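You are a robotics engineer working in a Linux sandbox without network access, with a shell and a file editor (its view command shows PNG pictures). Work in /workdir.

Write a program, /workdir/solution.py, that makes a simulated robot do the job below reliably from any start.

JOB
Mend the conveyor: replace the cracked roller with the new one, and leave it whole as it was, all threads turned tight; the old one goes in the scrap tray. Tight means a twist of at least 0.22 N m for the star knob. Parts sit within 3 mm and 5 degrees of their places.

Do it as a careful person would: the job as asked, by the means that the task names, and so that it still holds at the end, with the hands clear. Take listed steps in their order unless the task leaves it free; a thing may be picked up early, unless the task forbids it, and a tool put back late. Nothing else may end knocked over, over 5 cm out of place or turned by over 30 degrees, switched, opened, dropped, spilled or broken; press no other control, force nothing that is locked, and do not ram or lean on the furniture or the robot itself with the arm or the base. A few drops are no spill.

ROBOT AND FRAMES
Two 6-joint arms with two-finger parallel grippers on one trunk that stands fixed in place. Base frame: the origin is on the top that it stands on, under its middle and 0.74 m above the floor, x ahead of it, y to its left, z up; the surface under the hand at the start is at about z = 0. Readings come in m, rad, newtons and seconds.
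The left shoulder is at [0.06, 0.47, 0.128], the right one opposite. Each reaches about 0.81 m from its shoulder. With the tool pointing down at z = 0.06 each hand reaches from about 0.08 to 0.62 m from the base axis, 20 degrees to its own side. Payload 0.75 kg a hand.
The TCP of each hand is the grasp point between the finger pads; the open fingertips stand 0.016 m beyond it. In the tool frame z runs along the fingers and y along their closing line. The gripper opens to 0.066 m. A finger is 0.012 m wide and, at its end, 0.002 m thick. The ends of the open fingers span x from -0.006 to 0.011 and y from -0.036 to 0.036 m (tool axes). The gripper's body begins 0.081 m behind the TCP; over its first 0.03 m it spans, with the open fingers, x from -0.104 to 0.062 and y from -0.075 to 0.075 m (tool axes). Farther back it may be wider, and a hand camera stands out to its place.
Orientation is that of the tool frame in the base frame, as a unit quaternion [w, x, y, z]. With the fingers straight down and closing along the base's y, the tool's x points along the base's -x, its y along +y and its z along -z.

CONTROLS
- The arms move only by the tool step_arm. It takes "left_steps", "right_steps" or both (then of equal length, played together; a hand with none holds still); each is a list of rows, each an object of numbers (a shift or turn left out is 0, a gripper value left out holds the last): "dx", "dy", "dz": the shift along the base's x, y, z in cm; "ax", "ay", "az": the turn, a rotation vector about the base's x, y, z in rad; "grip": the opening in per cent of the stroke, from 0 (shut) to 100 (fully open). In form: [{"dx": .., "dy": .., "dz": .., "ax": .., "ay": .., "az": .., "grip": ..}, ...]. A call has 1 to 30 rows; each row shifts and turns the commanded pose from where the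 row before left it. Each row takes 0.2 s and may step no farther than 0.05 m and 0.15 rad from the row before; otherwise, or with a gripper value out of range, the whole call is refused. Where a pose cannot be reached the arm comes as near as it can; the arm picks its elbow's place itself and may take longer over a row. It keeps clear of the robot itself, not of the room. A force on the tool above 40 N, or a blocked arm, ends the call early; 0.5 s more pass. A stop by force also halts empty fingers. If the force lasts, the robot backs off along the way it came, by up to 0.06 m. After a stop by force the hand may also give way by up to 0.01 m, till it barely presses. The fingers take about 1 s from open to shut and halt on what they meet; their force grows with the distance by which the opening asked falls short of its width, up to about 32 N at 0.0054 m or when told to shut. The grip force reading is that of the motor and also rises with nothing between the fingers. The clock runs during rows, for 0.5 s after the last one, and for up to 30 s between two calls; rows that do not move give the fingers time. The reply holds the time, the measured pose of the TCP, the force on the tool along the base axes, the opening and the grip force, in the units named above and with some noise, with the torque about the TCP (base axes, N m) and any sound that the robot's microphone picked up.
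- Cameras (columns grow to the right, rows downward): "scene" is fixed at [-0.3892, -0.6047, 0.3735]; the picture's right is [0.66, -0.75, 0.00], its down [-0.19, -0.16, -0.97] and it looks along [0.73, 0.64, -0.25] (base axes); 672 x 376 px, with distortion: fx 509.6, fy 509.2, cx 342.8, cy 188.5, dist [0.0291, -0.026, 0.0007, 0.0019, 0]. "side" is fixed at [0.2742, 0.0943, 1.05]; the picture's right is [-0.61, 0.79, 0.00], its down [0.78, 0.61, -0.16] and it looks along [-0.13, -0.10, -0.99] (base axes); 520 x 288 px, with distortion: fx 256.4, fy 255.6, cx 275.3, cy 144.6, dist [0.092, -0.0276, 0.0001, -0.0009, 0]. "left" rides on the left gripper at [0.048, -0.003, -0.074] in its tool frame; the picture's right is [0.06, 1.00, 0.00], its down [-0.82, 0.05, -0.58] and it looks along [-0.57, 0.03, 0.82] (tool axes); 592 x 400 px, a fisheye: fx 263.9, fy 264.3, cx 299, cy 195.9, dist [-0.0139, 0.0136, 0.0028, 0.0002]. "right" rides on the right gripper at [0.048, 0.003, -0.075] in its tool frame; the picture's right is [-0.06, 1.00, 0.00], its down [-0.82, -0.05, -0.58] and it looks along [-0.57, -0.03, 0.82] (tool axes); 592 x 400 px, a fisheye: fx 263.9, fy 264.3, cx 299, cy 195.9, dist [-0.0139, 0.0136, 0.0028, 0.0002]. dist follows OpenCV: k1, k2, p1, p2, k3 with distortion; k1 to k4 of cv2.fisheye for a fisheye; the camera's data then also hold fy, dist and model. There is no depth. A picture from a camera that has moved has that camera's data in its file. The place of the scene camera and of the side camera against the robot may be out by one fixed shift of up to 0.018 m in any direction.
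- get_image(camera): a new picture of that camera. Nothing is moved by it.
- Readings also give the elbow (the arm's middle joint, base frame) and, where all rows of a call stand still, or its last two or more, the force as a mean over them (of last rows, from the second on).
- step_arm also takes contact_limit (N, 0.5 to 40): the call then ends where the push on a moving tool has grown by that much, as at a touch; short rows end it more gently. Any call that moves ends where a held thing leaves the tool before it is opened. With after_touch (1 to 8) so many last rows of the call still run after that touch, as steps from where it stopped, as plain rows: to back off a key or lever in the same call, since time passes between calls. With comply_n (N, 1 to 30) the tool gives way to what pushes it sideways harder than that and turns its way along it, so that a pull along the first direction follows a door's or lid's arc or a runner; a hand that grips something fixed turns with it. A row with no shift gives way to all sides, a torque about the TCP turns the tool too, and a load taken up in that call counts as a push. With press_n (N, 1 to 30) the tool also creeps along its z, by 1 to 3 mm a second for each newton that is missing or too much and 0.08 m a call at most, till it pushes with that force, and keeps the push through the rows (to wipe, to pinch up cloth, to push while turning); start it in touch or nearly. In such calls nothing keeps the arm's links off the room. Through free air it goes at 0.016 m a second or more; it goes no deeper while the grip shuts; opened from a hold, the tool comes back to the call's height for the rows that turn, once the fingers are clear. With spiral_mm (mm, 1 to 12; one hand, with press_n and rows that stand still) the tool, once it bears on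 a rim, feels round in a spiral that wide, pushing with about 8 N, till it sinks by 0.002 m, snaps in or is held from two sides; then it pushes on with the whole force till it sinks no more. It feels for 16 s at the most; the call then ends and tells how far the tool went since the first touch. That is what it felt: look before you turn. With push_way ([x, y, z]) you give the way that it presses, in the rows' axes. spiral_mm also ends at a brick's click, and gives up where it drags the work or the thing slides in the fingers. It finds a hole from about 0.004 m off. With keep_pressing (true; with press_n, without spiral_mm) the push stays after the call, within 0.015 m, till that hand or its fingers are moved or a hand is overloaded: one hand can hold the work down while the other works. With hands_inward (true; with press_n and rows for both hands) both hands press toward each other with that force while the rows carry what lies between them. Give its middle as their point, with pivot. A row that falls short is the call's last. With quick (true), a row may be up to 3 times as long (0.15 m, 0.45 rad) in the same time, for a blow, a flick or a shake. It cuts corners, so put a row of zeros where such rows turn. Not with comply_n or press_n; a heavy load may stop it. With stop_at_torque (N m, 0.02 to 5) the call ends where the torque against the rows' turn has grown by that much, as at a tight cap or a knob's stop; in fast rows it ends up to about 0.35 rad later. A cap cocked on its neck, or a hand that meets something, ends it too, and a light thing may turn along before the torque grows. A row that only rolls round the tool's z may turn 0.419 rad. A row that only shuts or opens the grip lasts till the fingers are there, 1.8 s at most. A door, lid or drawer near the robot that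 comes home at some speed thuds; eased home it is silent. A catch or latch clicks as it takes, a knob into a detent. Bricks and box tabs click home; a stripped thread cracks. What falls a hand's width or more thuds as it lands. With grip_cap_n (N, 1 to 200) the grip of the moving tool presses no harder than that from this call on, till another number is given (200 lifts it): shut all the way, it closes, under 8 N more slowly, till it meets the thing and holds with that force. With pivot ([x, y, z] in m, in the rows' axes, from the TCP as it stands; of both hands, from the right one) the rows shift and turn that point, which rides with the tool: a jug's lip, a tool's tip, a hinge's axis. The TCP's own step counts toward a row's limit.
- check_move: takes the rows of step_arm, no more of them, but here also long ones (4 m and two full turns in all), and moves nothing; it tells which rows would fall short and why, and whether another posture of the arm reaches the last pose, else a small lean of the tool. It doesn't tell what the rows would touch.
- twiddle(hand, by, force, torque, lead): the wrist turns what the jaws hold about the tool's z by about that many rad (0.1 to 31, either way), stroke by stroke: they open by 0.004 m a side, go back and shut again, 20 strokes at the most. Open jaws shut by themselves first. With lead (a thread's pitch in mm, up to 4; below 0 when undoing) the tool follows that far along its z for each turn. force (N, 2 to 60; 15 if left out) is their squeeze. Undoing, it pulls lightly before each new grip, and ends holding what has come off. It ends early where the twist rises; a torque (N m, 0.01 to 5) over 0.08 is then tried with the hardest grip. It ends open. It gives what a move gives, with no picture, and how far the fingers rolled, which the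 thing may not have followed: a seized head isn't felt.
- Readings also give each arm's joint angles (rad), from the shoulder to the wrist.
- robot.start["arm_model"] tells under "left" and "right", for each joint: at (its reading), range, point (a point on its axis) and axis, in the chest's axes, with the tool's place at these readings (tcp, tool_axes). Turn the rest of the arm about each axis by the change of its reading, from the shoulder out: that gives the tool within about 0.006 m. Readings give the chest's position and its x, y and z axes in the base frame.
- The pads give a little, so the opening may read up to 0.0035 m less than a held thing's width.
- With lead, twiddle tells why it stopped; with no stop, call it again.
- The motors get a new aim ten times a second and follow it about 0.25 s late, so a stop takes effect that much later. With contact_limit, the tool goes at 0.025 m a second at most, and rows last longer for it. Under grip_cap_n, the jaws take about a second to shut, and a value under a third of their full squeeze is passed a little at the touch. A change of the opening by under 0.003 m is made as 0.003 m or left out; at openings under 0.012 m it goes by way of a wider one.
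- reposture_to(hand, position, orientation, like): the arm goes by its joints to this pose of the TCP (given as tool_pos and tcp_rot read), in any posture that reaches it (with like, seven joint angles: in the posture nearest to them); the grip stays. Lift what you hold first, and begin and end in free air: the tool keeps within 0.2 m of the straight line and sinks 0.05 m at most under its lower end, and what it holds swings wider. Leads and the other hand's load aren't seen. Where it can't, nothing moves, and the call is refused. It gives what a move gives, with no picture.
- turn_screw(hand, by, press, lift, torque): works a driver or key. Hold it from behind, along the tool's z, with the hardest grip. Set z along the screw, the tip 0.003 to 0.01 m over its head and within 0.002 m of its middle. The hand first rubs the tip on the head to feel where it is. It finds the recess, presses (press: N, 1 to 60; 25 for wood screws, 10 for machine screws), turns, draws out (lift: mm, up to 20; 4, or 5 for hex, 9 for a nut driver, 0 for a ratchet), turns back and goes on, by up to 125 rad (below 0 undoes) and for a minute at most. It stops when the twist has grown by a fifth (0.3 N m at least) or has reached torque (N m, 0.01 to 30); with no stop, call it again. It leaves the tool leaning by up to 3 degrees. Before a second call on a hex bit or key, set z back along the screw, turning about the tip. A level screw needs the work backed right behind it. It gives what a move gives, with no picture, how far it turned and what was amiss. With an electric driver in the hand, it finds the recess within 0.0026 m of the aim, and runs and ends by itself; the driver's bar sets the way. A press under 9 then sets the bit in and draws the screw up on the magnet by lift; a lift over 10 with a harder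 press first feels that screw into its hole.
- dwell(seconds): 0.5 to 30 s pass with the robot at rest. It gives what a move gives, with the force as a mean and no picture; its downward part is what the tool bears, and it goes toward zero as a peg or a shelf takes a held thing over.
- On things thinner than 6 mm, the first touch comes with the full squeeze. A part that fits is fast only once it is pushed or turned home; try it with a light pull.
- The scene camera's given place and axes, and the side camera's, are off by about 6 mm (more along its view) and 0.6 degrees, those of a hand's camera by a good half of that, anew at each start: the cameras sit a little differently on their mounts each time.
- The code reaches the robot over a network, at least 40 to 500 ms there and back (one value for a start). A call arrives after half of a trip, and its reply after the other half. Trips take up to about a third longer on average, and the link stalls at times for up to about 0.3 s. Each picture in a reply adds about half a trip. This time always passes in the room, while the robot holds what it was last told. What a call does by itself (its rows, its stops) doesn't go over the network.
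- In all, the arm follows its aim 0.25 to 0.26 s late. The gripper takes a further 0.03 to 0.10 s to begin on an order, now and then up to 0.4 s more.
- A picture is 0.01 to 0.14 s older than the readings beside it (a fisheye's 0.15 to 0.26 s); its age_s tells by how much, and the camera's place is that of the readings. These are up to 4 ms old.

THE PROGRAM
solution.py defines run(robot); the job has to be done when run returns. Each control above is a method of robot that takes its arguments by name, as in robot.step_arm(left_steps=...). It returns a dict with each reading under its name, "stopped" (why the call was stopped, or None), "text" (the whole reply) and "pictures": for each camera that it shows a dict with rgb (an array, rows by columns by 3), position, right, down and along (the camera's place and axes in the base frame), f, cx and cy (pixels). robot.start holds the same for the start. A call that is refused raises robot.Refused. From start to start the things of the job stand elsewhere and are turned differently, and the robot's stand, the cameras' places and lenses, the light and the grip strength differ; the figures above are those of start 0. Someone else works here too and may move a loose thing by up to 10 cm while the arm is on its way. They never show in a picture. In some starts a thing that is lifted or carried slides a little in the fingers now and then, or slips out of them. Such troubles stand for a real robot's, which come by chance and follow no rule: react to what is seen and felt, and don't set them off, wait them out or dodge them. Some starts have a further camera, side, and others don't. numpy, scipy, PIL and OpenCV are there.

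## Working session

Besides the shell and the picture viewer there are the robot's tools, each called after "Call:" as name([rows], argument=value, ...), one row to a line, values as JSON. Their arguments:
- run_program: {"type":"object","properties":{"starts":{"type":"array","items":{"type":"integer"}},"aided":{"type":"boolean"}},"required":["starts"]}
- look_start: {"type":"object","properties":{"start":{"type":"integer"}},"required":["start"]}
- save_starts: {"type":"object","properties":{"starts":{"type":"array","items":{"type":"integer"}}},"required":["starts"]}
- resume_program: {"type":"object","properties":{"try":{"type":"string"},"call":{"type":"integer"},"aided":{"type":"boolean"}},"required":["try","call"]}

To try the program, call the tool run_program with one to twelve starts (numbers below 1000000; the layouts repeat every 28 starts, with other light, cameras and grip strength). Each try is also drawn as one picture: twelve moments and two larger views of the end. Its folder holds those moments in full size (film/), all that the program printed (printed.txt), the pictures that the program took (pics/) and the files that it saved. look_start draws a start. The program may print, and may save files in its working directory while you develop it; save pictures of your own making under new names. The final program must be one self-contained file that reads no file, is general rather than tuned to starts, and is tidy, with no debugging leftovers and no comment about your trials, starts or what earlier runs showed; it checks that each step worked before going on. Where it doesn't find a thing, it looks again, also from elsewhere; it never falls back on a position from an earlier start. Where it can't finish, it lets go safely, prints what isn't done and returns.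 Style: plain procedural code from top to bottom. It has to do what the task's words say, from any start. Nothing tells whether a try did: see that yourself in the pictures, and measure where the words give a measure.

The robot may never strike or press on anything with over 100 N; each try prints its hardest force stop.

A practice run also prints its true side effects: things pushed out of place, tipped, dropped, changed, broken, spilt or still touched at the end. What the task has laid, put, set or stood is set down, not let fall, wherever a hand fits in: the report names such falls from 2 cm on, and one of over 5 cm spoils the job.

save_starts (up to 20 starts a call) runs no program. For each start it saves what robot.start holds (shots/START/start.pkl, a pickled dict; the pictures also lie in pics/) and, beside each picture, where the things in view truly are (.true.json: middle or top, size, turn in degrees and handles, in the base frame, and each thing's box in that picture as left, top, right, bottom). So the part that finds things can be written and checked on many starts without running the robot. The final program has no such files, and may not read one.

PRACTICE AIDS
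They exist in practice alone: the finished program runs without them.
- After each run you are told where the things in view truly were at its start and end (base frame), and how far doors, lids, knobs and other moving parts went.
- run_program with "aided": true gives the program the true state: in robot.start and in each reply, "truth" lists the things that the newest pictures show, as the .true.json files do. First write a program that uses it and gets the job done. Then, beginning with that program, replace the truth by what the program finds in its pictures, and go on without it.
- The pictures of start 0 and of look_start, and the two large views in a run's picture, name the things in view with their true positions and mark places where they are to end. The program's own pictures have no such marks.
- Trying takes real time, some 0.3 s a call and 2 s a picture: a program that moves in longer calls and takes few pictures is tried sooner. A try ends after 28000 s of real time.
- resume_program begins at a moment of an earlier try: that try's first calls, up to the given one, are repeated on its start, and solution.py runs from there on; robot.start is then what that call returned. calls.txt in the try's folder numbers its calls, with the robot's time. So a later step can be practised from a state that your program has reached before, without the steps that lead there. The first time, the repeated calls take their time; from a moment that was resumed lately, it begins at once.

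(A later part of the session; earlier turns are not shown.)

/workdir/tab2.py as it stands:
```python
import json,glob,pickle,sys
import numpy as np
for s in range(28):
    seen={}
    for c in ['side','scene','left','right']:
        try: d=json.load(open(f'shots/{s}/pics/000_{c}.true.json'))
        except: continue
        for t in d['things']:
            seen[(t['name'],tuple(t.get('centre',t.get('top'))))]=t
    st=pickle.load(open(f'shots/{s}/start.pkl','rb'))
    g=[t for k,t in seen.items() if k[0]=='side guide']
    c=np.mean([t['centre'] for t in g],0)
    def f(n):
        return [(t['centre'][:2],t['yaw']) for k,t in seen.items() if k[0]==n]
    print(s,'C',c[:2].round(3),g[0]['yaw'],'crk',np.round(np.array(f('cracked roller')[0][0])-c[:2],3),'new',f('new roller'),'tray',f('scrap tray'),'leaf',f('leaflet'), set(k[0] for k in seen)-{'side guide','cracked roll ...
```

```bash
cd /workdir && cat src/p4.py
```

```text
# ---------------------------------------------------------------- what is known of the things

TILTS = [(frame(R=turn([a, 0, 0]) @ turn([0, 0, flip])), .2 * abs(a))
         for a in np.radians([0, 7, -7, 14, -14, 21, -21]) for flip in (0, np.pi)]

# Of each kind: its solids and colour; the heights of its origin and of its face when it lies on the table;
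# the yaws and twists to try when searching; the turns that leave it the same and the ways to hold it, each with a
# cost; its width in the jaws and the opening to take it; how it may shift in them; the height that clears its seat.
KINDS = {
    'knob': dict(
        solids=KNOB, colour=DARK, rest=0., face=.036, yaws=[0.], twists=np.radians([0, 18, 36, 54]),
        turns=[(level([0, 0, 0], a), 0) for a in np.arange(5) * 2 * np.pi / 5],
        holds=[(down([0, 0, KNOB_HEIGHT + .003], -1.03), 0)], width=.0305, opening=.046,
        shifts=[.003, .003, .003, .06, .06, .3], clear=.010),
    'guide': dict(
        solids=GUIDE, colour=BLUE, rest=0., face=.008, yaws=np.radians(np.arange(0, 180, 5)), twists=[0, np.pi],
        turns=[(np.eye(4), 0)], holds=[(down([0, 0, .029], a), 0) for a in (0, np.pi)], width=.0034, opening=.022,
        shifts=[.004, .001, .002, .03, .05, .02], clear=.021),
    'roller': dict(
        solids=ROLLER, colour=WARM, rest=ROLLER_RADIUS, face=.02, yaws=np.radians(np.arange(0, 180, 10)), twists=[0],
        turns=TILTS, holds=[(down([x, 0, .007]), 4 * abs(x)) for x in (0, -.015, .015)], width=.031, opening=.043,
        shifts=[.005, .0015, .003, 1e-4, .06, .03], clear=.024),
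    'tray': dict(solids=TRAY, colour=RED, rest=0., face=.02, yaws=np.radians(np.arange(0, 180, 10)), twists=[0]),
}

ROBOT = [rod([0, 0, 0], [0, 0, .095], .042), rod([0, 0, .09], [-.15, 0, .56], .02), box([-.26, -.08, .52], [-.06, .08, .7])] \
    + [s for y in (-.47, .47) for s in (rod([.06, y, 0], [.06, y, .025], .11), rod([.06, y, 0], [.06, y, .2], .062),
                                        box([-.15, y - .06, 0], [0, y + .06, .06]))]
TABLE = [box([-2, -2, -1], [2, 2, 0])]


def add_thing(name, kind, seat=None, **changes):
    """state is 'seated' (in the conveyor), 'held' or 'loose'; pose is where it was last seen."""
    thing = SimpleNamespace(**{**KINDS[kind], **changes}, name=name, kind=kind, seat=seat, place=None,
                            state='loose' if seat is None else 'seated', pose=seat)
    thing.sought = changes.get('sought', thing.colour)
    job.things.append(thing)
    return thing


def conveyor_solids(but=None):
    return moved(job.conveyor, FRAME) \
        + [s for t in job.things if t.state == 'seated' and t is not but for s in moved(t.pose, t.solids)]


def obstacles(but=None):
    return ROBOT + conveyor_solids(but) + [s for t in job.things if t.state == 'loose' and t is not but
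                                           and t.pose is not None for s in moved(t.pose, t.solids)]


def hand_points(gap):
    """Points on the outside of the hand, in the tool frame."""
    depths = np.linspace(-.017, .072, 13)
    marks = [-.017, .005, .028, .05, .072]
    fingers = [[np.interp(d, marks, xs), side * (gap / 2 + np.interp(d, marks, [.002, .012, .021, .025, .025])), -d]
               for d in depths for side in (-1, 1)
               for xs in ([-.004, -.01, -.018, -.028, -.02], [.01, .016, .024, .032, .025])]
    blocks = [([-.022, .025], np.linspace(-.078, .078, 7), [-.072, -.1]), ([.064], [-.012, .012], [-.07, -.09]),
              ([-.106, -.08, -.055], [-.028, 0, .028], [-.1, -.125, -.15]), ([-.035, .035], [-.035, .035], [-.15, -.2])]
    return np.vstack([fingers] + [np.stack(np.meshgrid(*b), -1).reshape(-1, 3) for b in blocks])


def surface_points(thing):
    return outline(moved(frame([0, 0, -1]), thing.solids), .015)[0] + [0, 0, 1]


# ---------------------------------------------------------------- looking

def fit_in_room(pic, T, solids, others, spread, **options):
    """fit, with poses in the base frame."""
    C = inv(pic['frame'])
    T, count, share = fit(pic, C @ T, solids, moved(C, others), np.array(spread), **options)
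    return pic['frame'] @ T, count, share


def locate_hand(arm, pic, but=None):
    """Corrects the arm's readings by the conveyor in its picture."""
    solids = moved(inv(job.conveyor), conveyor_solids(but))
    others = [s for t in job.things if t.state == 'held' for s in moved(pose(arm) @ t.in_hand, t.solids)]
    others += moved(but.pose, but.solids) if but and but.state != 'held' else []
    for spread, reaches in (([.004] * 3 + [.015] * 3, (12, 6, 3, 2)), ([.01] * 3 + [.04] * 3, (30, 15, 7, 3, 2))):
        T, count, share = fit_in_room(pic, job.conveyor, solids, others, spread, reaches=reaches,
                                      pivot=inv(arm.mount)[:3, 3], shades=[BLUE, WARM])
        if count >= 30 and share > .55:
            take_error(arm, pic, T)
            note('locate', arm.name, count, round(share, 2), mm(arm.shift), deg(turn_of(arm.tilt)), 'at', mm(put(inv(job.conveyor), pose(arm)[:3, 3])))  # DEV
            return
        note('locate FAILED', count, round(share, 2))  # DEV
    raise Trouble('the conveyor is not seen where it should be')


def take_error(arm, pic, seen_at):
    pic['frame'] = job.conveyor @ inv(seen_at) @ pic['frame']
    true = pic['frame'] @ inv(arm.mount)
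    arm.shift, arm.tilt = true[:3, 3] - pic['read'][:3, 3], true[:3, :3] @ pic['read'][:3, :3].T


def measure(pic, thing, T, shift=.006, twists=(0,)):
    """Fits a thing that lies near this pose. Gives its pose and how well it is seen, from 0 to 1."""
    middle = np.mean([F[:3, 3] for _, F, _, _ in thing.solids], 0)
    spread = [shift, shift, .004, .02, .02, .3 if thing.kind == 'knob' else .1]
    best = T, 0
    for twist in twists:
        start = T @ turned([0, 0, twist], middle * (thing.kind == 'guide') * 2)
        found, count, share = fit_in_room(pic, start, thing.solids, obstacles(thing), spread,
                                          pivot=put(inv(pic['frame']) @ start, middle))
        best = max(best, (found, share * ramp(count, 8, 24)), key=lambda pair: pair[1])
    return best


def spot(pics, thing):
    """Searches these pictures for a loose thing, nearest to where it was first. Tells whether it was found."""
    local = put(inv(job.conveyor), np.dstack([GRID, 0 * GRID[..., 0]]))
    cost = np.where((abs(local[..., 1]) < .62) & (abs(local[..., 0]) < .42), 0., 9.)
    if thing.pose is not None:
        cost += np.minimum(length(GRID - thing.pose[:2, 3]), .25)
    guesses = []
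    for pic in pics:
        view = table_view(pic, thing.face, obstacles(thing))[0]
        scores, yaws = match(view, thing.solids, {thing.colour: thing.sought}, thing.yaws)
        for _ in range(3):
            cell = np.unravel_index((scores - cost).argmax(), scores.shape)
            if scores[cell] > .2:
                guesses.append((scores[cell] - cost[cell], pic, level(np.r_[GRID[cell], thing.rest], yaws[cell])))
            scores[length(GRID - GRID[cell]) < .04] = 0
    for score, pic, T in sorted(guesses, key=lambda guess: -guess[0])[:5]:
        T, quality = measure(pic, thing, T, .01, thing.twists)
        note('spot', thing.name, round(score, 2), round(quality, 2), mm(T[:3, 3]), deg(heading(T)))  # DEV
        if quality > .5:
            thing.pose = level(T[:3, 3], heading(T))
            return True
    return False


def look_round(arm, x=.17, y=.2):
    """Three pictures from above that cover the table on the arm's side and in the middle."""
    use(arm)
    jaws(arm, OPEN)
    pics = []
    for pitch in (.3, -.15, -.6):
        T = frame(R=turn([0, -pitch, 0])) @ down([0, 0, 0])
        T = frame(np.array([x, y * arm.side, .38]) - put(T, arm.mount[:3, 3])) @ T
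        if pics:
            move(arm, T)
        else:
            travel(arm, T)
        pics.append(picture(arm))
    return pics


VIEWPOINTS = ((.17, .2), (.24, .08), (.12, .27))


def search(arm, thing):
    for x, y in VIEWPOINTS:
        if spot(look_round(arm, x, y), thing):
            return
    raise Trouble(f'the {thing.name} is not found')


def find_conveyor(arm, pics):
    """Finds the conveyor in the pictures and corrects the arm by it. Tells whether it was found."""
    guesses = []
    for pic in pics:
        scores, yaws = match(table_view(pic, .055)[0], WHOLE, {BLUE: BLUE, WARM: WARM}, np.radians(range(-90, 90, 6)))
        cell = np.unravel_index(scores.argmax(), scores.shape)
        guesses.append((scores[cell], pic, level(np.r_[GRID[cell], 0], yaws[cell])))
    best = 0, None, None
    for score, pic, T in sorted(guesses, key=lambda guess: -guess[0])[:2]:
        T, count, share = fit_in_room(pic, T, WHOLE, [], [.015] * 3 + [.06] * 3, shades=[BLUE, WARM])
        note('conveyor', arm.name, round(score, 2), count, round(share, 2), mm(T[:3, 3]), deg(turn_of(T[:3, :3])))  # DEV
        if score > .2 and share > .6 and count > max(150, best[0]):
            best = count, pic, T
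    _, pic, T = best
    if pic is None:
        return False
    if job.conveyor is None:
        upright = turned(np.cross(T[:3, 2], [0, 0, 1]), pic['read'][:3, 3]) @ T
        job.conveyor = level(upright[:3, 3] * [1, 1, 0], heading(upright))
    take_error(arm, pic, T)
    note('error', arm.name, mm(arm.shift), deg(turn_of(arm.tilt)), mm(job.conveyor[:3, 3]), deg(heading(job.conveyor)))  # DEV
    for pic in pics:
        pic['frame'] = frame(pic['read'][:3, 3] + arm.shift, arm.tilt @ pic['read'][:3, :3]) @ arm.mount
    return True


def cracked_slot(pics):
    """The slot whose roller is brown rather than yellow."""
    hues = []
    for y in SLOTS:
        P = put(job.conveyor, [[x, y + side, .059] for x in np.linspace(-.03, .03, 15) for side in (-.005, 0, .005)])
        rgb = []
        for pic in pics:
            uv = project(pic, put(inv(pic['frame']), P))
            rgb.append(sample(pic['image'], uv)[in_sight(pic, uv)])
        r, g, b = np.vstack(rgb).T
        warm = r > 1.2 * b + 5
        hues.append(np.median((r - g)[warm] / (r - b)[warm]) if warm.sum() > 15 else np.nan)
    note('hues', np.round(hues, 2))  # DEV
    if np.isnan(hues).any() or np.diff(np.sort(hues))[-1] < .06:
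        return None
    return SLOTS[np.argmax(hues)]


def survey():
    """Finds the conveyor, its cracked roller and the bare parts of the table. Gives the slot and the pictures."""
    pics, job.bare = [], np.zeros(GRID.shape[:2], bool)
    for arm in job.arms.values():
        for x, y in VIEWPOINTS:
            more = look_round(arm, x, y)
            if find_conveyor(arm, more):
                pics += more
                break
        else:
            raise Trouble('the conveyor is not found')
    for pic in pics:
        view, seen = table_view(pic, .008)
        job.bare |= seen & (cv2.blur(view[..., [BLUE, WARM, RED]].max(-1), (3, 3)) < .15)
    for x, y in VIEWPOINTS[1:]:
        if cracked_slot(pics) is None:
            pics += look_round(job.active, x, y)
    if cracked_slot(pics) is None:
        raise Trouble('no roller is seen to be cracked')
    return cracked_slot(pics), pics


# ---------------------------------------------------------------- planning the hands' ways

def held_thing():
    return next((t for t in job.things if t.state == 'held'), None)


def backed(T, distance):
    return T @ frame([0, 0, -distance])


def roll_at(arm, q):
    """The wrist's roll, clockwise from above, from the middle of its range."""
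    T, J = forward(arm, q)
    return q[5] * np.sign(J[3:, 5] @ T[:3, 2])


def choose(arm, options, gap, thing):
    """The index of the best of (tool pose, cost): clear of things, within reach and with little turning."""
    poses = np.array([T for T, _ in options])
    P = np.einsum('nij,pj->npi', poses[:, :3, :3], hand_points(gap)) + poses[:, None, :3, 3]
    room = np.minimum(clearance(P, obstacles(thing)).min(1) - .002, P[..., 2].min(1) + .001)
    costs = [cost + 25 * max(0, .004 - r) + 12 * max(0, stretch(arm, raised(T, .03)) - .58)
             + .004 * length(apart(pose(arm), T)[3:]) for (T, cost), r in zip(options, room)]
    for i in np.argsort(costs):
        if abs(joints_for(arm, poses[i])[5]) < ROLL_RANGE - .2:
            note('choose', i, 'of', len(options), 'room', mm(room[i]), 'stretch', mm(stretch(arm, poses[i])), 'lean', deg(poses[i][:2, 2]))  # DEV
            return i
    raise Trouble(f'no way is found to hold the {thing.name}')


def travel(arm, T):
    """Goes up, across and down to a pose, as low as keeps the hand and its load clear of everything."""
    thing, here = held_thing(), pose(arm)
    P = hand_points(arm.gap)
    if thing:
        P = np.vstack([P, put(thing.in_hand, surface_points(thing))])
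    solids = obstacles(thing) + TABLE if job.conveyor is not None else ROBOT + TABLE
    ahead = max(here[0, 3], T[0, 3])
    best = None
    for height in np.arange(.06, .25, .015):
        A, B = (raised(F, max(0, height - F[2, 3])) for F in (here, T))
        detours = [[frame(np.r_[x, F[1:3, 3]], F[:3, :3])] for x in (ahead, ahead + .07) for F in (A, B)]
        for via in [[]] + detours:
            way = [A] + via + [B]
            poses = [between(F, G, s) for F, G in zip(way, way[1:]) for s in np.linspace(0, 1, 12)]
            room = clearance(np.array([put(F, P) for F in poses]), solids).min()
            merit = min(room, .016) - .01 * height - .001 * len(via)
            if best is None or merit > best[0]:
                best = merit, way, room
            if room > .016:
                break
        if best[2] > .016:
            break
    note('travel', arm.name, 'room', mm(best[2]), [mm(F[:3, 3]) for F in best[1]])  # DEV
    for F in best[1] + [T]:
        d = apart(pose(arm), within_reach(arm, F))
        if length(d[:3]) > .005 or length(d[3:]) > .03:
            stopped = move(arm, F, step=.025 if thing else .035)
            check_hold(arm)
            if stopped:
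                raise Trouble(f'the {arm.name} hand was stopped on its way')


def park(arm):
    travel(arm, down([.25, .38 * arm.side, .24]))


def use(arm):
    """Only one hand is over the work at a time."""
    if job.active is not arm:
        park(job.active)
        job.active = arm


def nearer_arm(poses):
    return min(job.arms.values(), key=lambda arm: max(length(T[:2, 3] - arm.shoulder[:2]) for T in poses))


def choose_place(arm, thing):
    """Reserves a bare place on the table for a part, with room round it for the hand."""
    start = level([0, 0, thing.rest], heading(thing.seat))
    cells = GRID[::4, ::4].reshape(-1, 2)
    local, reach = put(inv(job.conveyor), np.c_[cells, 0 * cells[:, 0]]), length(cells - arm.shoulder[:2])
    cells = cells[(local[:, 0] > -.35) & (local[:, 0] < .07) & (abs(local[:, 1]) < .45) & (reach > .21) & (reach < .54)]
    P = put(start, surface_points(thing))[::3] + np.c_[cells, 0 * cells[:, 0]][:, None]
    solids = obstacles(thing) + [s for t in job.things if t.place is not None and t is not thing
                                 for s in moved(t.place, t.solids)]
< truncated lines 315-342 >
...""
    T, best = inv(arm.mount) @ thing.in_hand, (None, 0, 0)
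    middle = put(inv(arm.mount), [.003, 0, .01])
    for twist in (thing.twists if thing.kind == 'knob' else [0]):
        for reaches in ((8, 4, 2, 2), (24, 12, 6, 3, 2)):
            found = fit(pic, T @ level([0, 0, 0], twist), thing.solids, moved(inv(pic['frame']), obstacles(thing)),
                        np.array(thing.shifts) * (reaches[0] / 8) ** .5, middle, reaches)
            best = max(best, found, key=lambda f: f[1])
            if found[2] > .5:
                break
    note('held', thing.name, best[1], round(best[2], 2), mm(apart(thing.in_hand, arm.mount @ (T if best[0] is None else best[0]))[:3]), deg(apart(thing.in_hand, arm.mount @ (T if best[0] is None else best[0]))[3:]))  # DEV
    if best[1] >= 15 and best[2] > .35:
        thing.in_hand = arm.mount @ best[0]


def plan_hold(arm, thing):
    """Chooses how to hold the thing where it lies; gives the tool's pose."""
    ways = [(S, H, a + b) for S, a in thing.turns for H, b in thing.holds]
    S, H, _ = ways[choose(arm, [(thing.pose @ S @ H, cost) for S, H, cost in ways], thing.opening, thing)]
    thing.turn, thing.in_hand = S, inv(H)
    return thing.pose @ S @ H


def find(arm, thing):
    """Brings the open hand over a loose thing and sees exactly where it is now."""
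    jaws(arm, OPEN)
    for _ in range(5):
        before = thing.pose
        travel(arm, backed(plan_hold(arm, thing), .085))
        pic = picture(arm)
        T, quality = measure(pic, thing, before, twists=thing.twists if thing.kind == 'knob' else [0])
        note('look', thing.name, round(quality, 2), mm(apart(before, T)[:3]), deg(apart(before, T)[3:]), mm(T[2, 3]))  # DEV
        if quality > .6:
            thing.pose = level(T[:3, 3], heading(T))
            return
        if not spot([pic], thing):
            search(arm, thing)
    raise Trouble(f'the {thing.name} is not seen clearly')


def grasp(arm, thing):
    """Takes a thing from its seat or from wherever it lies."""
    use(arm)
    if thing.state == 'loose':
        find(arm, thing)
    jaws(arm, thing.opening)
    T = plan_hold(arm, thing)
    travel(arm, backed(T, .045))
    pic = picture(arm)
    if thing.state == 'seated':
        locate_hand(arm, pic)
    else:
        T, quality = measure(pic, thing, thing.pose, .004)
        note('near', thing.name, round(quality, 2), mm(apart(thing.pose, T)[:3]), deg(apart(thing.pose, T)[3:]))  # DEV
        if quality < .45:
            raise Trouble(f'the {thing.name} is no longer where it was seen')
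        thing.pose = level(T[:3, 3], heading(T))
    T = thing.pose @ thing.turn @ inv(thing.in_hand)
    settle(arm, backed(T, .027), .0015, 3)
    move(arm, T, step=.008, contact_limit=25)
    settle(arm, T, .0012, 3)
    if length(apart(pose(arm), T)[:3]) > .005:
        raise Trouble(f'the fingers do not get round the {thing.name}')
    thing.in_hand = inv(pose(arm)) @ thing.pose @ thing.turn
    jaws(arm, max(0, thing.width - .01))
    note('grasped', thing.name, mm(arm.gap), job.reply[arm.name + '_grasp_force'])  # DEV
    if not holds(arm, thing):
        raise Trouble(f'the {thing.name} is not in the fingers')
    thing.state = 'held'
    lift(arm, thing.clear)


def lift(arm, height):
    move(arm, raised(pose(arm), height), touching=True, step=.008)
    check_hold(arm)


def lower(arm, T, beyond):
    """Steps down to a pose, and that far beyond it, until the load bears. Gives the height left above the pose."""
    aim, free = pose(arm)[2, 3] - T[2, 3], None
    while aim > -beyond:
        aim -= .004
        stopped = move(arm, raised(T, aim), touching=True, step=.005)
        check_hold(arm)
        left = pose(arm)[2, 3] - T[2, 3]
        free = arm.force[2] if free is None else min(free, arm.force[2])
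        note('  lower', mm(aim), mm(apart(T, pose(arm))[:3]), arm.force)  # DEV
        if stopped or left - aim > .007 or (left - aim > .002 and arm.force[2] > free + 6):
            break
    return left


def let_go(arm, thing, state):
    relax(arm)
    thing.state, thing.pose = state, pose(arm) @ thing.in_hand
    jaws(arm, thing.opening)
    move(arm, backed(pose(arm), .045), touching=True, step=.012)


def aim_load(arm, thing, target):
    """The pose to give the held thing at a target, among those that come to the same."""
    ways = [(target @ S @ inv(thing.in_hand), cost) for S, cost in thing.turns]
    return target @ thing.turns[choose(arm, ways, thing.opening, thing)][0]


def set_down(arm, thing, target):
    target = aim_load(arm, thing, target)
    travel(arm, raised(target, .045) @ inv(thing.in_hand))
    measure_held(arm, picture(arm), thing)
    settle(arm, raised(target, .013) @ inv(thing.in_hand), .003, 2)
    left = lower(arm, target @ inv(thing.in_hand), .02)
    note('laid', thing.name, mm(left))  # DEV
    let_go(arm, thing, 'loose')
    thing.pose = level(np.r_[thing.pose[:2, 3], target[2, 3]], heading(thing.pose))


def lay_aside(arm, thing):
    if thing.place is None:
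        choose_place(arm, thing)
    set_down(arm, thing, thing.place)


def bring_home(arm, thing, target):
    """Lowers the held thing onto or into its seat; where it stays too high, tries a little to the side."""
    for x, y in ((0, 0), (0, 0), (.0015, 0), (-.0015, 0), (0, .002), (0, -.002)):
        aside = frame(job.conveyor[:3, :3] @ [x, y, 0]) @ target
        travel_near = raised(aside, thing.clear) @ inv(thing.in_hand)
        settle(arm, travel_near, .002, 3)
        pic = picture(arm)
        locate_hand(arm, pic)
        measure_held(arm, pic, thing)
        T = aside @ inv(thing.in_hand)
        settle(arm, raised(T, thing.clear), .0006)
        left = lower(arm, T, .004)
        note('home', thing.name, mm(left), mm(apart(target, pose(arm) @ thing.in_hand)[:3]))  # DEV
        if left < .0028:
            return
        lift(arm, thing.clear - left)
    raise Trouble(f'the {thing.name} does not go into its seat')


def approach_seat(arm, thing, target):
    travel(arm, raised(target, thing.clear + .02) @ inv(thing.in_hand))
    pic = picture(arm)
    locate_hand(arm, pic)
    measure_held(arm, pic, thing)


def sits_home(arm, thing):
    """Looks whether a part that was let go sits in its seat."""
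    jaws(arm, OPEN)
    pic = picture(arm)
    locate_hand(arm, pic, thing)
    T, quality = measure(pic, thing, thing.seat, .003, thing.twists if thing.kind == 'knob' else [0])
    off = apart(thing.seat, T)
    note('check', thing.name, round(quality, 2), mm(off[:3]), deg(off[3:]))  # DEV
    if quality > .45 and length(off[:2]) < .003 and abs(off[2]) < .003:
        thing.pose = thing.seat
        return True
    thing.pose = T
    return False


# ---------------------------------------------------------------- the knobs

HALF_STROKE, THREAD_LENGTH = 2.8, .0065


def along_guide(arm, p):
    """Of the two tool poses here whose camera looks along the guide, the one wound back farther."""
    poses = [down(p, heading(job.conveyor) + a) for a in (-np.pi / 2, np.pi / 2)]
    rolls = [roll_at(arm, joints_for(arm, T)) for T in poses]
    return poses[np.argmin([r if abs(r) < ROLL_RANGE - .2 else 9 for r in rolls])]


def wind_to(arm, knob, roll):
    """Opens, rolls the wrist to this angle and centres the fingers on the knob's head."""
    play(arm, [grip_row(knob.opening)] + roll_rows(arm, roll - roll_at(arm, arm.q)))
    T = down(put(knob.pose, [0, 0, KNOB_HEIGHT + .003]), heading(pose(arm)) + np.pi)
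    if pose(arm)[2, 3] > T[2, 3] + .015:
        settle(arm, raised(T, .02), .0015, 3)
        move(arm, T, step=.008, contact_limit=25)
    settle(arm, T, .0014, 3)
    if length(apart(pose(arm), T)[:3]) > .005:
        raise Trouble(f'the fingers do not get round the {knob.name}')
    jaws(arm, knob.width - .01)
    if not holds(arm, knob):
        raise Trouble(f'the {knob.name} is not in the fingers')


def turn_knob(arm, knob, angle, step=.41, **options):
    """Turns the knob, clockwise above zero, and follows its height on the thread."""
    before = roll_at(arm, arm.q)
    stopped = play(arm, roll_rows(arm, angle, step), **options)
    rise = knob.pose[2, 3] - knob.seat[2, 3] - (roll_at(arm, arm.q) - before) * THREAD_PITCH / (2 * np.pi)
    knob.pose = raised(knob.seat, np.clip(rise, 0, THREAD_LENGTH))
    note('turned', round(roll_at(arm, arm.q) - before, 2), 'rise', mm(rise), mm(put(inv(knob.seat), pose(arm)[:3, 3])), 'gap', mm(arm.gap), 'twist', round(arm.twist, 2), arm.force)  # DEV
    return stopped


def reach_knob(arm, knob):
    use(arm)
    jaws(arm, OPEN)
    travel(arm, along_guide(arm, put(knob.seat, [0, 0, KNOB_HEIGHT + .05])))
    locate_hand(arm, picture(arm))


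def unscrew(arm, knob):
    """Turns the knob until a light pull shows that it is free, and lifts it off."""
    reach_knob(arm, knob)
    for _ in range(12):
        wind_to(arm, knob, HALF_STROKE)
        turn_knob(arm, knob, -2 * HALF_STROKE)
        if knob.pose[2, 3] > knob.seat[2, 3] + THREAD_LENGTH - .0005:
            before = pose(arm)
            move(arm, raised(before, .004), touching=True)
            note('pull', mm(pose(arm)[2, 3] - before[2, 3]), arm.force)  # DEV
            if pose(arm)[2, 3] > before[2, 3] + .0022:
                knob.state, knob.in_hand = 'held', inv(knob.holds[0][0])
                lift(arm, .014)
                return
            relax(arm)
    raise Trouble(f'the {knob.name} does not come off')


def screw_down(arm, knob):
    """Runs the gripped knob down its thread, slowly near the end, and tightens it."""
    for _ in range(14):
        room = HALF_STROKE - roll_at(arm, arm.q)
        if room < .8:
            wind_to(arm, knob, -HALF_STROKE)
            room = 2 * HALF_STROKE
        far = knob.pose[2, 3] - knob.seat[2, 3] - room * THREAD_PITCH / (2 * np.pi) > .001
        if turn_knob(arm, knob, room, .41 if far else .2, stop_at_torque=.13):
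            if roll_at(arm, arm.q) > HALF_STROKE - .7:
                wind_to(arm, knob, 0.)
            for _ in range(14):
                turn_knob(arm, knob, .05)
                if arm.twist > KNOB_TWIST:
                    return
    raise Trouble(f'the {knob.name} does not get tight')


# ---------------------------------------------------------------- the steps of the job

def take_off(arm, thing):
    if thing.state == 'loose':
        return find(arm, thing)
    if thing.kind == 'knob':
        unscrew(arm, thing)
    else:
        grasp(arm, thing)
    lay_aside(arm, thing)


def put_in(arm, thing):
    grasp(arm, thing)
    target = aim_load(arm, thing, thing.seat)
    approach_seat(arm, thing, target)
    bring_home(arm, thing, target)
    let_go(arm, thing, 'seated')
    if not sits_home(arm, thing):
        raise Trouble(f'the {thing.name} does not sit right')


def put_on_knob(arm, knob):
    if knob.state == 'seated':
        unscrew(arm, knob)
    else:
        grasp(arm, knob)
    start = raised(knob.seat, THREAD_LENGTH + .0005)
    T = along_guide(arm, put(start, [0, 0, KNOB_HEIGHT + .003]))
    target = level(start[:3, 3], heading(T @ knob.in_hand))
    approach_seat(arm, knob, target)
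    target = level(start[:3, 3], heading(T @ knob.in_hand))
    bring_home(arm, knob, target)
    knob.state, knob.pose = 'seated', raised(knob.seat, THREAD_LENGTH)
    screw_down(arm, knob)
    jaws(arm, knob.opening)
    move(arm, raised(pose(arm), .045), touching=True, step=.012)
    travel(arm, along_guide(arm, put(knob.seat, [0, 0, KNOB_HEIGHT + .05])))
    if not sits_home(arm, knob):
        raise Trouble(f'the {knob.name} is tight before it is down')


def see_tray(arm, tray):
    """Looks from above where the tray is now."""
    for _ in range(3):
        pic = picture(arm)
        T, quality = measure(pic, tray, tray.pose, .01)
        note('tray', round(quality, 2), mm(apart(tray.pose, T)[:3]), deg(apart(tray.pose, T)[3:]))  # DEV
        if quality > .5:
            tray.pose = level(T[:3, 3] * [1, 1, 0], heading(T))
            return True
        return False


def scrap(arm, roller, tray):
    grasp(arm, roller)
    for _ in range(3):
        target = aim_load(arm, roller, raised(tray.pose, TRAY_FLOOR + ROLLER_RADIUS))
        travel(arm, raised(target, .11) @ inv(roller.in_hand))
        pic = picture(arm)
        T, quality = measure(pic, tray, tray.pose, .01)
        note('tray', round(quality, 2), mm(apart(tray.pose, T)[:3]), deg(apart(tray.pose, T)[3:]))  # DEV
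        if quality > .5:
            tray.pose = level(T[:3, 3] * [1, 1, 0], heading(T))
            break
        spot([pic], tray)
    else:
        raise Trouble('the scrap tray is not seen where it was')
    set_down(arm, roller, raised(tray.pose, TRAY_FLOOR + ROLLER_RADIUS))


def free_hand(arm):
    """Lays down what the hand holds, opens it and draws it back."""
    thing = held_thing()
    if thing and holds(arm, thing):
        lift(arm, .03)
        lay_aside(arm, thing)
    else:
        check_hold(arm)
        jaws(arm, min(OPEN, arm.gap + .014))
        move(arm, backed(pose(arm), .05), touching=True, step=.012)


def persist(step, arm, *things):
    """Does a step, and begins it anew after a trouble."""
    for _ in range(4):
        try:
            note('=====', step.__name__, things[0].name, arm.name)  # DEV
            return step(arm, *things)
        except Trouble as trouble:
            note('TROUBLE', trouble)  # DEV
            last = trouble
        try:
            free_hand(arm)
        except Trouble as trouble:
            note('TROUBLE', trouble)  # DEV
            last = trouble
    raise last


def run(robot):
    set_up(robot)
    job.conveyor, job.things, job.active = None, [], job.arms['right']
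    slot, pics = survey()
    knobs = [add_thing(f'{name} knob', 'knob', job.conveyor @ knob_seat(side)) for name, side in (('near', -1), ('far', 1))]
    guides = [add_thing(f'{name} guide', 'guide', job.conveyor @ guide_seat(side)) for name, side in (('near', -1), ('far', 1))]
    rollers = {y: add_thing('roller', 'roller', job.conveyor @ roller_seat(y)) for y in SLOTS}
    old = rollers[slot]
    old.name = 'cracked roller'
    old.holds = [(frame([x, 0, 0], turn([0, b, 0])) @ down([0, 0, .007]), 2 * abs(x) + .1 * abs(b))
                 for x in (0, -.02, .02) for b in np.radians([0, 12, -12, 24, -24, 34, -34])]
    new, tray = add_thing('new roller', 'roller', sought=YELLOW), add_thing('scrap tray', 'tray')
    new.seat = old.seat
    for thing in (new, tray):
        if not spot(pics, thing):
            raise Trouble(f'the {thing.name} is not found')
    fitter = nearer_arm([k.seat for k in knobs])
    for thing in guides + knobs:
        choose_place(fitter, thing)
    for thing in knobs + guides:
        persist(take_off, fitter, thing)
    persist(scrap, nearer_arm([tray.pose]), old, tray)
    persist(put_in, nearer_arm([new.pose, new.seat]), new)
    for guide in guides[::-1]:
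        persist(put_in, fitter, guide)
    for knob in knobs[::-1]:
        persist(put_on_knob, fitter, knob)
    park(job.active)
```

```bash
cd /workdir && sed -n 305,350p src/p4.py && cat off.py t10.py && python3 tab2.py
```

```text
def choose_place(arm, thing):
    """Reserves a bare place on the table for a part, with room round it for the hand."""
    start = level([0, 0, thing.rest], heading(thing.seat))
    cells = GRID[::4, ::4].reshape(-1, 2)
    local, reach = put(inv(job.conveyor), np.c_[cells, 0 * cells[:, 0]]), length(cells - arm.shoulder[:2])
    cells = cells[(local[:, 0] > -.35) & (local[:, 0] < .07) & (abs(local[:, 1]) < .45) & (reach > .21) & (reach < .54)]
    P = put(start, surface_points(thing))[::3] + np.c_[cells, 0 * cells[:, 0]][:, None]
    solids = obstacles(thing) + [s for t in job.things if t.place is not None and t is not thing
                                 for s in moved(t.place, t.solids)]
    index = np.clip(np.round((P[..., :2] - GRID[0, 0]) / CELL).astype(int), 0, np.array(GRID.shape[:2]) - 1)
    bare = cv2.distanceTransform(job.bare.astype(np.uint8), cv2.DIST_L2, 3)[index[..., 0], index[..., 1]] * CELL
    hand = np.min([clearance(np.c_[cells, np.full(len(cells), z)], solids) - r
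                   for z, r in ((.05, .03), (.11, .065), (.17, .1), (.27, .1))], 0)
    room = np.min([clearance(P, solids).min(1), bare.min(1) + .005, hand + .015], 0)
    best = (np.minimum(room, .045) - .02 * length(cells - thing.seat[:2, 3])).argmax()
    note('place', thing.name, mm(cells[best]), 'room', mm(room[best]))  # DEV
    if room[best] < .01:
        raise Trouble(f'there is no room to lay the {thing.name}')
    thing.place = frame(np.r_[cells[best], 0]) @ start


# ---------------------------------------------------------------- taking and laying

def holds(arm, thing):
    return max(.0015, thing.width - .006) < arm.gap < thing.width + .006


def check_hold(arm):
    thing = held_thing()
    if thing and not holds(arm, thing):
        T = pose(arm) @ thing.in_hand
        thing.state, thing.pose = 'loose', level(np.r_[T[:2, 3], thing.rest], heading(T))
        raise Trouble(f'the {thing.name} has left the fingers')


def measure_held(arm, pic, thing):
    """Sees how the thing lies in the fingers."""
    T, best = inv(arm.mount) @ thing.in_hand, (None, 0, 0)
    middle = put(inv(arm.mount), [.003, 0, .01])
    for twist in (thing.twists if thing.kind == 'knob' else [0]):
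        for reaches in ((8, 4, 2, 2), (24, 12, 6, 3, 2)):
            found = fit(pic, T @ level([0, 0, 0], twist), thing.solids, moved(inv(pic['frame']), obstacles(thing)),
                        np.array(thing.shifts) * (reaches[0] / 8) ** .5, middle, reaches)
            best = max(best, found, key=lambda f: f[1])
            if found[2] > .5:
"""offline access to the pictures that a run kept"""
import pickle,dev,numpy as np
from PIL import Image
for _f in ('p1','p2','p3','p4'): exec(open(f'/workdir/src/{_f}.py').read())
def mm(v): return np.round(np.array(v)*1000,1).tolist()
def deg(v): return np.round(np.degrees(v),1).tolist()
def rec(run): return pickle.load(open(f'/workdir/runs/{run}/rec.pkl','rb'))
def kpic(d,k):
    K=d['kept'][k];r=d['calls'][K['call']-1][2]
    pic=prepare(dict(r['pictures'][K['hand']],rgb=np.array(Image.open(K['file']).convert('RGB'))),K['mount'],K['gap'])
    pic['frame']=K['frame'];pic['read']=K['read'];pic['K']=K;pic['truth']=r.get('truth');return pic
def draw(pic,s=1):
    im=pic['rgb'].copy();m=pic['sight']==0;im[m]=im[m]//2+np.array([0,40,0],np.uint8)
    im=cv2.resize(im,None,fx=s,fy=s,interpolation=cv2.INTER_CUBIC)
    D=pic.get('debug')
    if D:
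        for a,g in zip(D['uv'],D['met']): cv2.circle(im,tuple(np.round((a+.5)*s-.5).astype(int)),1,(0,255,0) if g else (255,0,0),-1)
    return im
exec(open('off.py').read())
import sys,glob,time
def note(*a): print('   ',*a) if V else 0
V=len(sys.argv)>1
for run in (sys.argv[1:] or sorted(f[5:] for f in glob.glob('runs/016_*'))):
    d=rec(run);t=time.time()
    set_up(SimpleNamespace(start=d['start']));job.conveyor=None;job.things=[];job.bare=np.zeros(GRID.shape[:2],bool)
    pics=[kpic(d,k) for k in range(6)]
    ok=[find_conveyor(job.arms[h],p) for h,p in(('right',pics[:3]),('left',pics[3:]))]
    for pic in pics:
        view, seen = table_view(pic, .008)
        job.bare |= seen & (cv2.blur(view[..., [BLUE, WARM, RED]].max(-1), (3, 3)) < .15)
    slot=cracked_slot(pics)
    knobs = [add_thing(f'{name} knob', 'knob', job.conveyor @ knob_seat(side)) for name, side in (('near', -1), ('far', 1))]
    guides = [add_thing(f'{name} guide', 'guide', job.conveyor @ guide_seat(side)) for name, side in (('near', -1), ('far', 1))]
    rollers = {y: add_thing('roller', 'roller', job.conveyor @ roller_seat(y)) for y in SLOTS}
    new, tray = add_thing('new roller', 'roller', sought=YELLOW), add_thing('scrap tray', 'tray')
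    f=[spot(pics,x) for x in(new,tray)]
    tr={x['name']:x for c in d['calls'] for x in c[2].get('truth',[])}
    C=np.array(tr['cracked roller']['centre'])+[0,.03,-.046]
    def err(x): return mm(put(inv(job.conveyor),x.pose[:3,3])+C-tr[x.name]['centre']) if x.pose is not None else None
    fitter = nearer_arm([k.seat for k in knobs])
    for x in guides+knobs: choose_place(fitter,x)
    print(run,ok,slot,'conv',mm(job.conveyor[:2,3]-C[:2]),deg(heading(job.conveyor)),'new',err(new),'tray',err(tray),fitter.name,[x.place[:2,3].round(2).tolist() for x in guides+knobs],round(time.time()-t,1))
0 C [ 0.23 -0.02] -90.0 crk [ 0.   -0.03] new [([0.205, -0.339], -60.0)] tray [([0.36, 0.293], -60.0)] leaf [([0.523, -0.06], -90.0)] set() True
1 C [ 0.28 -0.12] -90.0 crk [ 0.   -0.03] new [([0.416, -0.327], -156.0)] tray [([0.237, 0.168], -59.0)] leaf [([0.601, -0.091], -90.0)] set() True
2 C [ 0.23 -0.12] -90.0 crk [ 0.   -0.03] new [([0.373, -0.086], -171.0)] tray [([0.228, 0.159], -67.0)] leaf [([0.535, -0.214], -96.0)] set() True
3 C [ 0.18 -0.07] -90.0 crk [ 0.   -0.03] new [([0.041, -0.256], -71.0)] tray [([0.24, 0.195], -70.0)] leaf [([0.444, -0.15], -104.0)] set() True
4 C [ 0.18 -0.02] -90.0 crk [ 0.   -0.03] new [([0.055, -0.194], 137.0)] tray [([0.246, 0.254], -97.0)] leaf [([0.467, -0.084], -93.0)] set() True
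5 C [ 0.18 -0.12] -90.0 crk [ 0.   -0.03] new [([0.201, -0.29], -90.0)] tray [([0.242, 0.165], -100.0)] leaf [([0.43, -0.23], -91.0)] set() True
6 C [0.18 0.03] -90.0 crk [ 0.   -0.03] new [([0.242, -0.268], 58.0)] tray [([0.235, 0.351], -121.0)] leaf [([0.43, -0.06], -93.0)] set() True
7 C [0.18 0.08] -90.0 crk [ 0.   -0.03] new [([0.253, -0.111], 78.0)] tray [([0.267, 0.385], -113.0)] leaf [] set() True
8 C [0.28 0.08] -90.0 crk [ 0.   -0.03] new [([0.36, -0.102], -106.0)] tray [([0.25, 0.401], -97.0)] leaf [([0.548, 0.124], -91.0)] set() True
9 C [ 0.33 -0.07] -90.0 crk [ 0.   -0.03] new [([0.351, -0.376], -135.0)] tray [([0.28, 0.232], -86.0)] leaf [([0.607, -0.16], -84.0)] set() True
10 C [ 0.28 -0.07] -90.0 crk [ 0.   -0.03] new [([0.43, -0.138], -180.0)] tray [([0.343, 0.256], -99.0)] leaf [([0.59, -0.107], -87.0)] set() True
11 C [ 0.18 -0.02] -90.0 crk [ 0.   -0.03] new [([0.302, -0.07], 179.0)] tray [([0.268, 0.211], -117.0)] leaf [([0.446, -0.151], -93.0)] set() True
12 C [ 0.33 -0.12] -90.0 crk [ 0.   -0.03] new [([0.483, -0.194], -3.0)] tray [([0.303, 0.165], -80.0)] leaf [([0.632, -0.198], -91.0)] set() True
13 C [ 0.28 -0.02] -90.0 crk [ 0.   -0.03] new [([0.299, -0.187], 75.0)] tray [([0.364, 0.227], -95.0)] leaf [([0.564, 0.004], -95.0)] set() True
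14 C [0.23 0.03] -90.0 crk [ 0.   -0.03] new [([0.282, -0.156], 78.0)] tray [([0.399, 0.3], -60.0)] leaf [([0.504, -0.056], -93.0)] set() True
15 C [ 0.28 -0.02] -90.0 crk [ 0.   -0.03] new [([0.251, -0.319], 75.0)] tray [([0.31, 0.311], -56.0)] leaf [([0.547, -0.048], -91.0)] set() True
16 C [ 0.18 -0.07] -90.0 crk [ 0.   -0.03] new [([0.21, -0.415], -120.0)] tray [([0.168, 0.19], -91.0)] leaf [([0.452, -0.081], -88.0)] set() True
17 C [0.28 0.03] -90.0 crk [ 0.   -0.03] new [([0.374, -0.306], 46.0)] tray [([0.329, 0.35], -80.0)] leaf [([0.545, 0.044], -91.0)] set() True
18 C [ 0.28 -0.02] -90.0 crk [ 0.   -0.03] new [([0.106, -0.281], 122.0)] tray [([0.4, 0.228], -61.0)] leaf [([0.564, -0.163], -83.0)] set() True
19 C [0.28 0.03] -90.0 crk [ 0.   -0.03] new [([0.142, 0.013], 6.0)] tray [([0.345, 0.356], -62.0)] leaf [([0.571, 0.052], -84.0)] set() True
20 C [0.18 0.03] -90.0 crk [ 0.   -0.03] new [([0.186, -0.28], -65.0)] tray [([0.343, 0.298], -62.0)] leaf [([0.444, -0.074], -75.0)] set() True
21 C [ 0.18 -0.12] -90.0 crk [ 0.   -0.03] new [([0.132, -0.273], -107.0)] tray [] leaf [([0.471, -0.157], -94.0)] set() True
22 C [0.23 0.03] -90.0 crk [ 0.   -0.03] new [([0.255, -0.327], 111.0)] tray [([0.259, 0.354], -65.0)] leaf [([0.476, -0.06], -93.0)] set() True
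23 C [ 0.18 -0.02] -90.0 crk [ 0.   -0.03] new [([0.004, -0.199], 69.0)] tray [([0.137, 0.241], -59.0)] leaf [([0.45, -0.063], -90.0)] set() True
24 C [0.33 0.08] -90.0 crk [ 0.   -0.03] new [([0.164, -0.122], 92.0)] tray [([0.377, 0.334], -107.0)] leaf [([0.636, 0.076], -86.0)] set() True
25 C [ 0.33 -0.02] -90.0 crk [ 0.   -0.03] new [([0.119, -0.168], 13.0)] tray [([0.288, 0.217], -64.0)] leaf [([0.559, -0.132], -96.0)] set() True
26 C [0.33 0.08] -90.0 crk [ 0.   -0.03] new [([0.387, -0.23], 39.0)] tray [([0.388, 0.409], -120.0)] leaf [([0.566, -0.07], -88.0)] set() True
27 C [ 0.23 -0.12] -90.0 crk [ 0.   -0.03] new [([0.078, -0.142], -6.0)] tray [([0.417, 0.15], -101.0)] leaf [([0.471, -0.184], -94.0)] set() True
```

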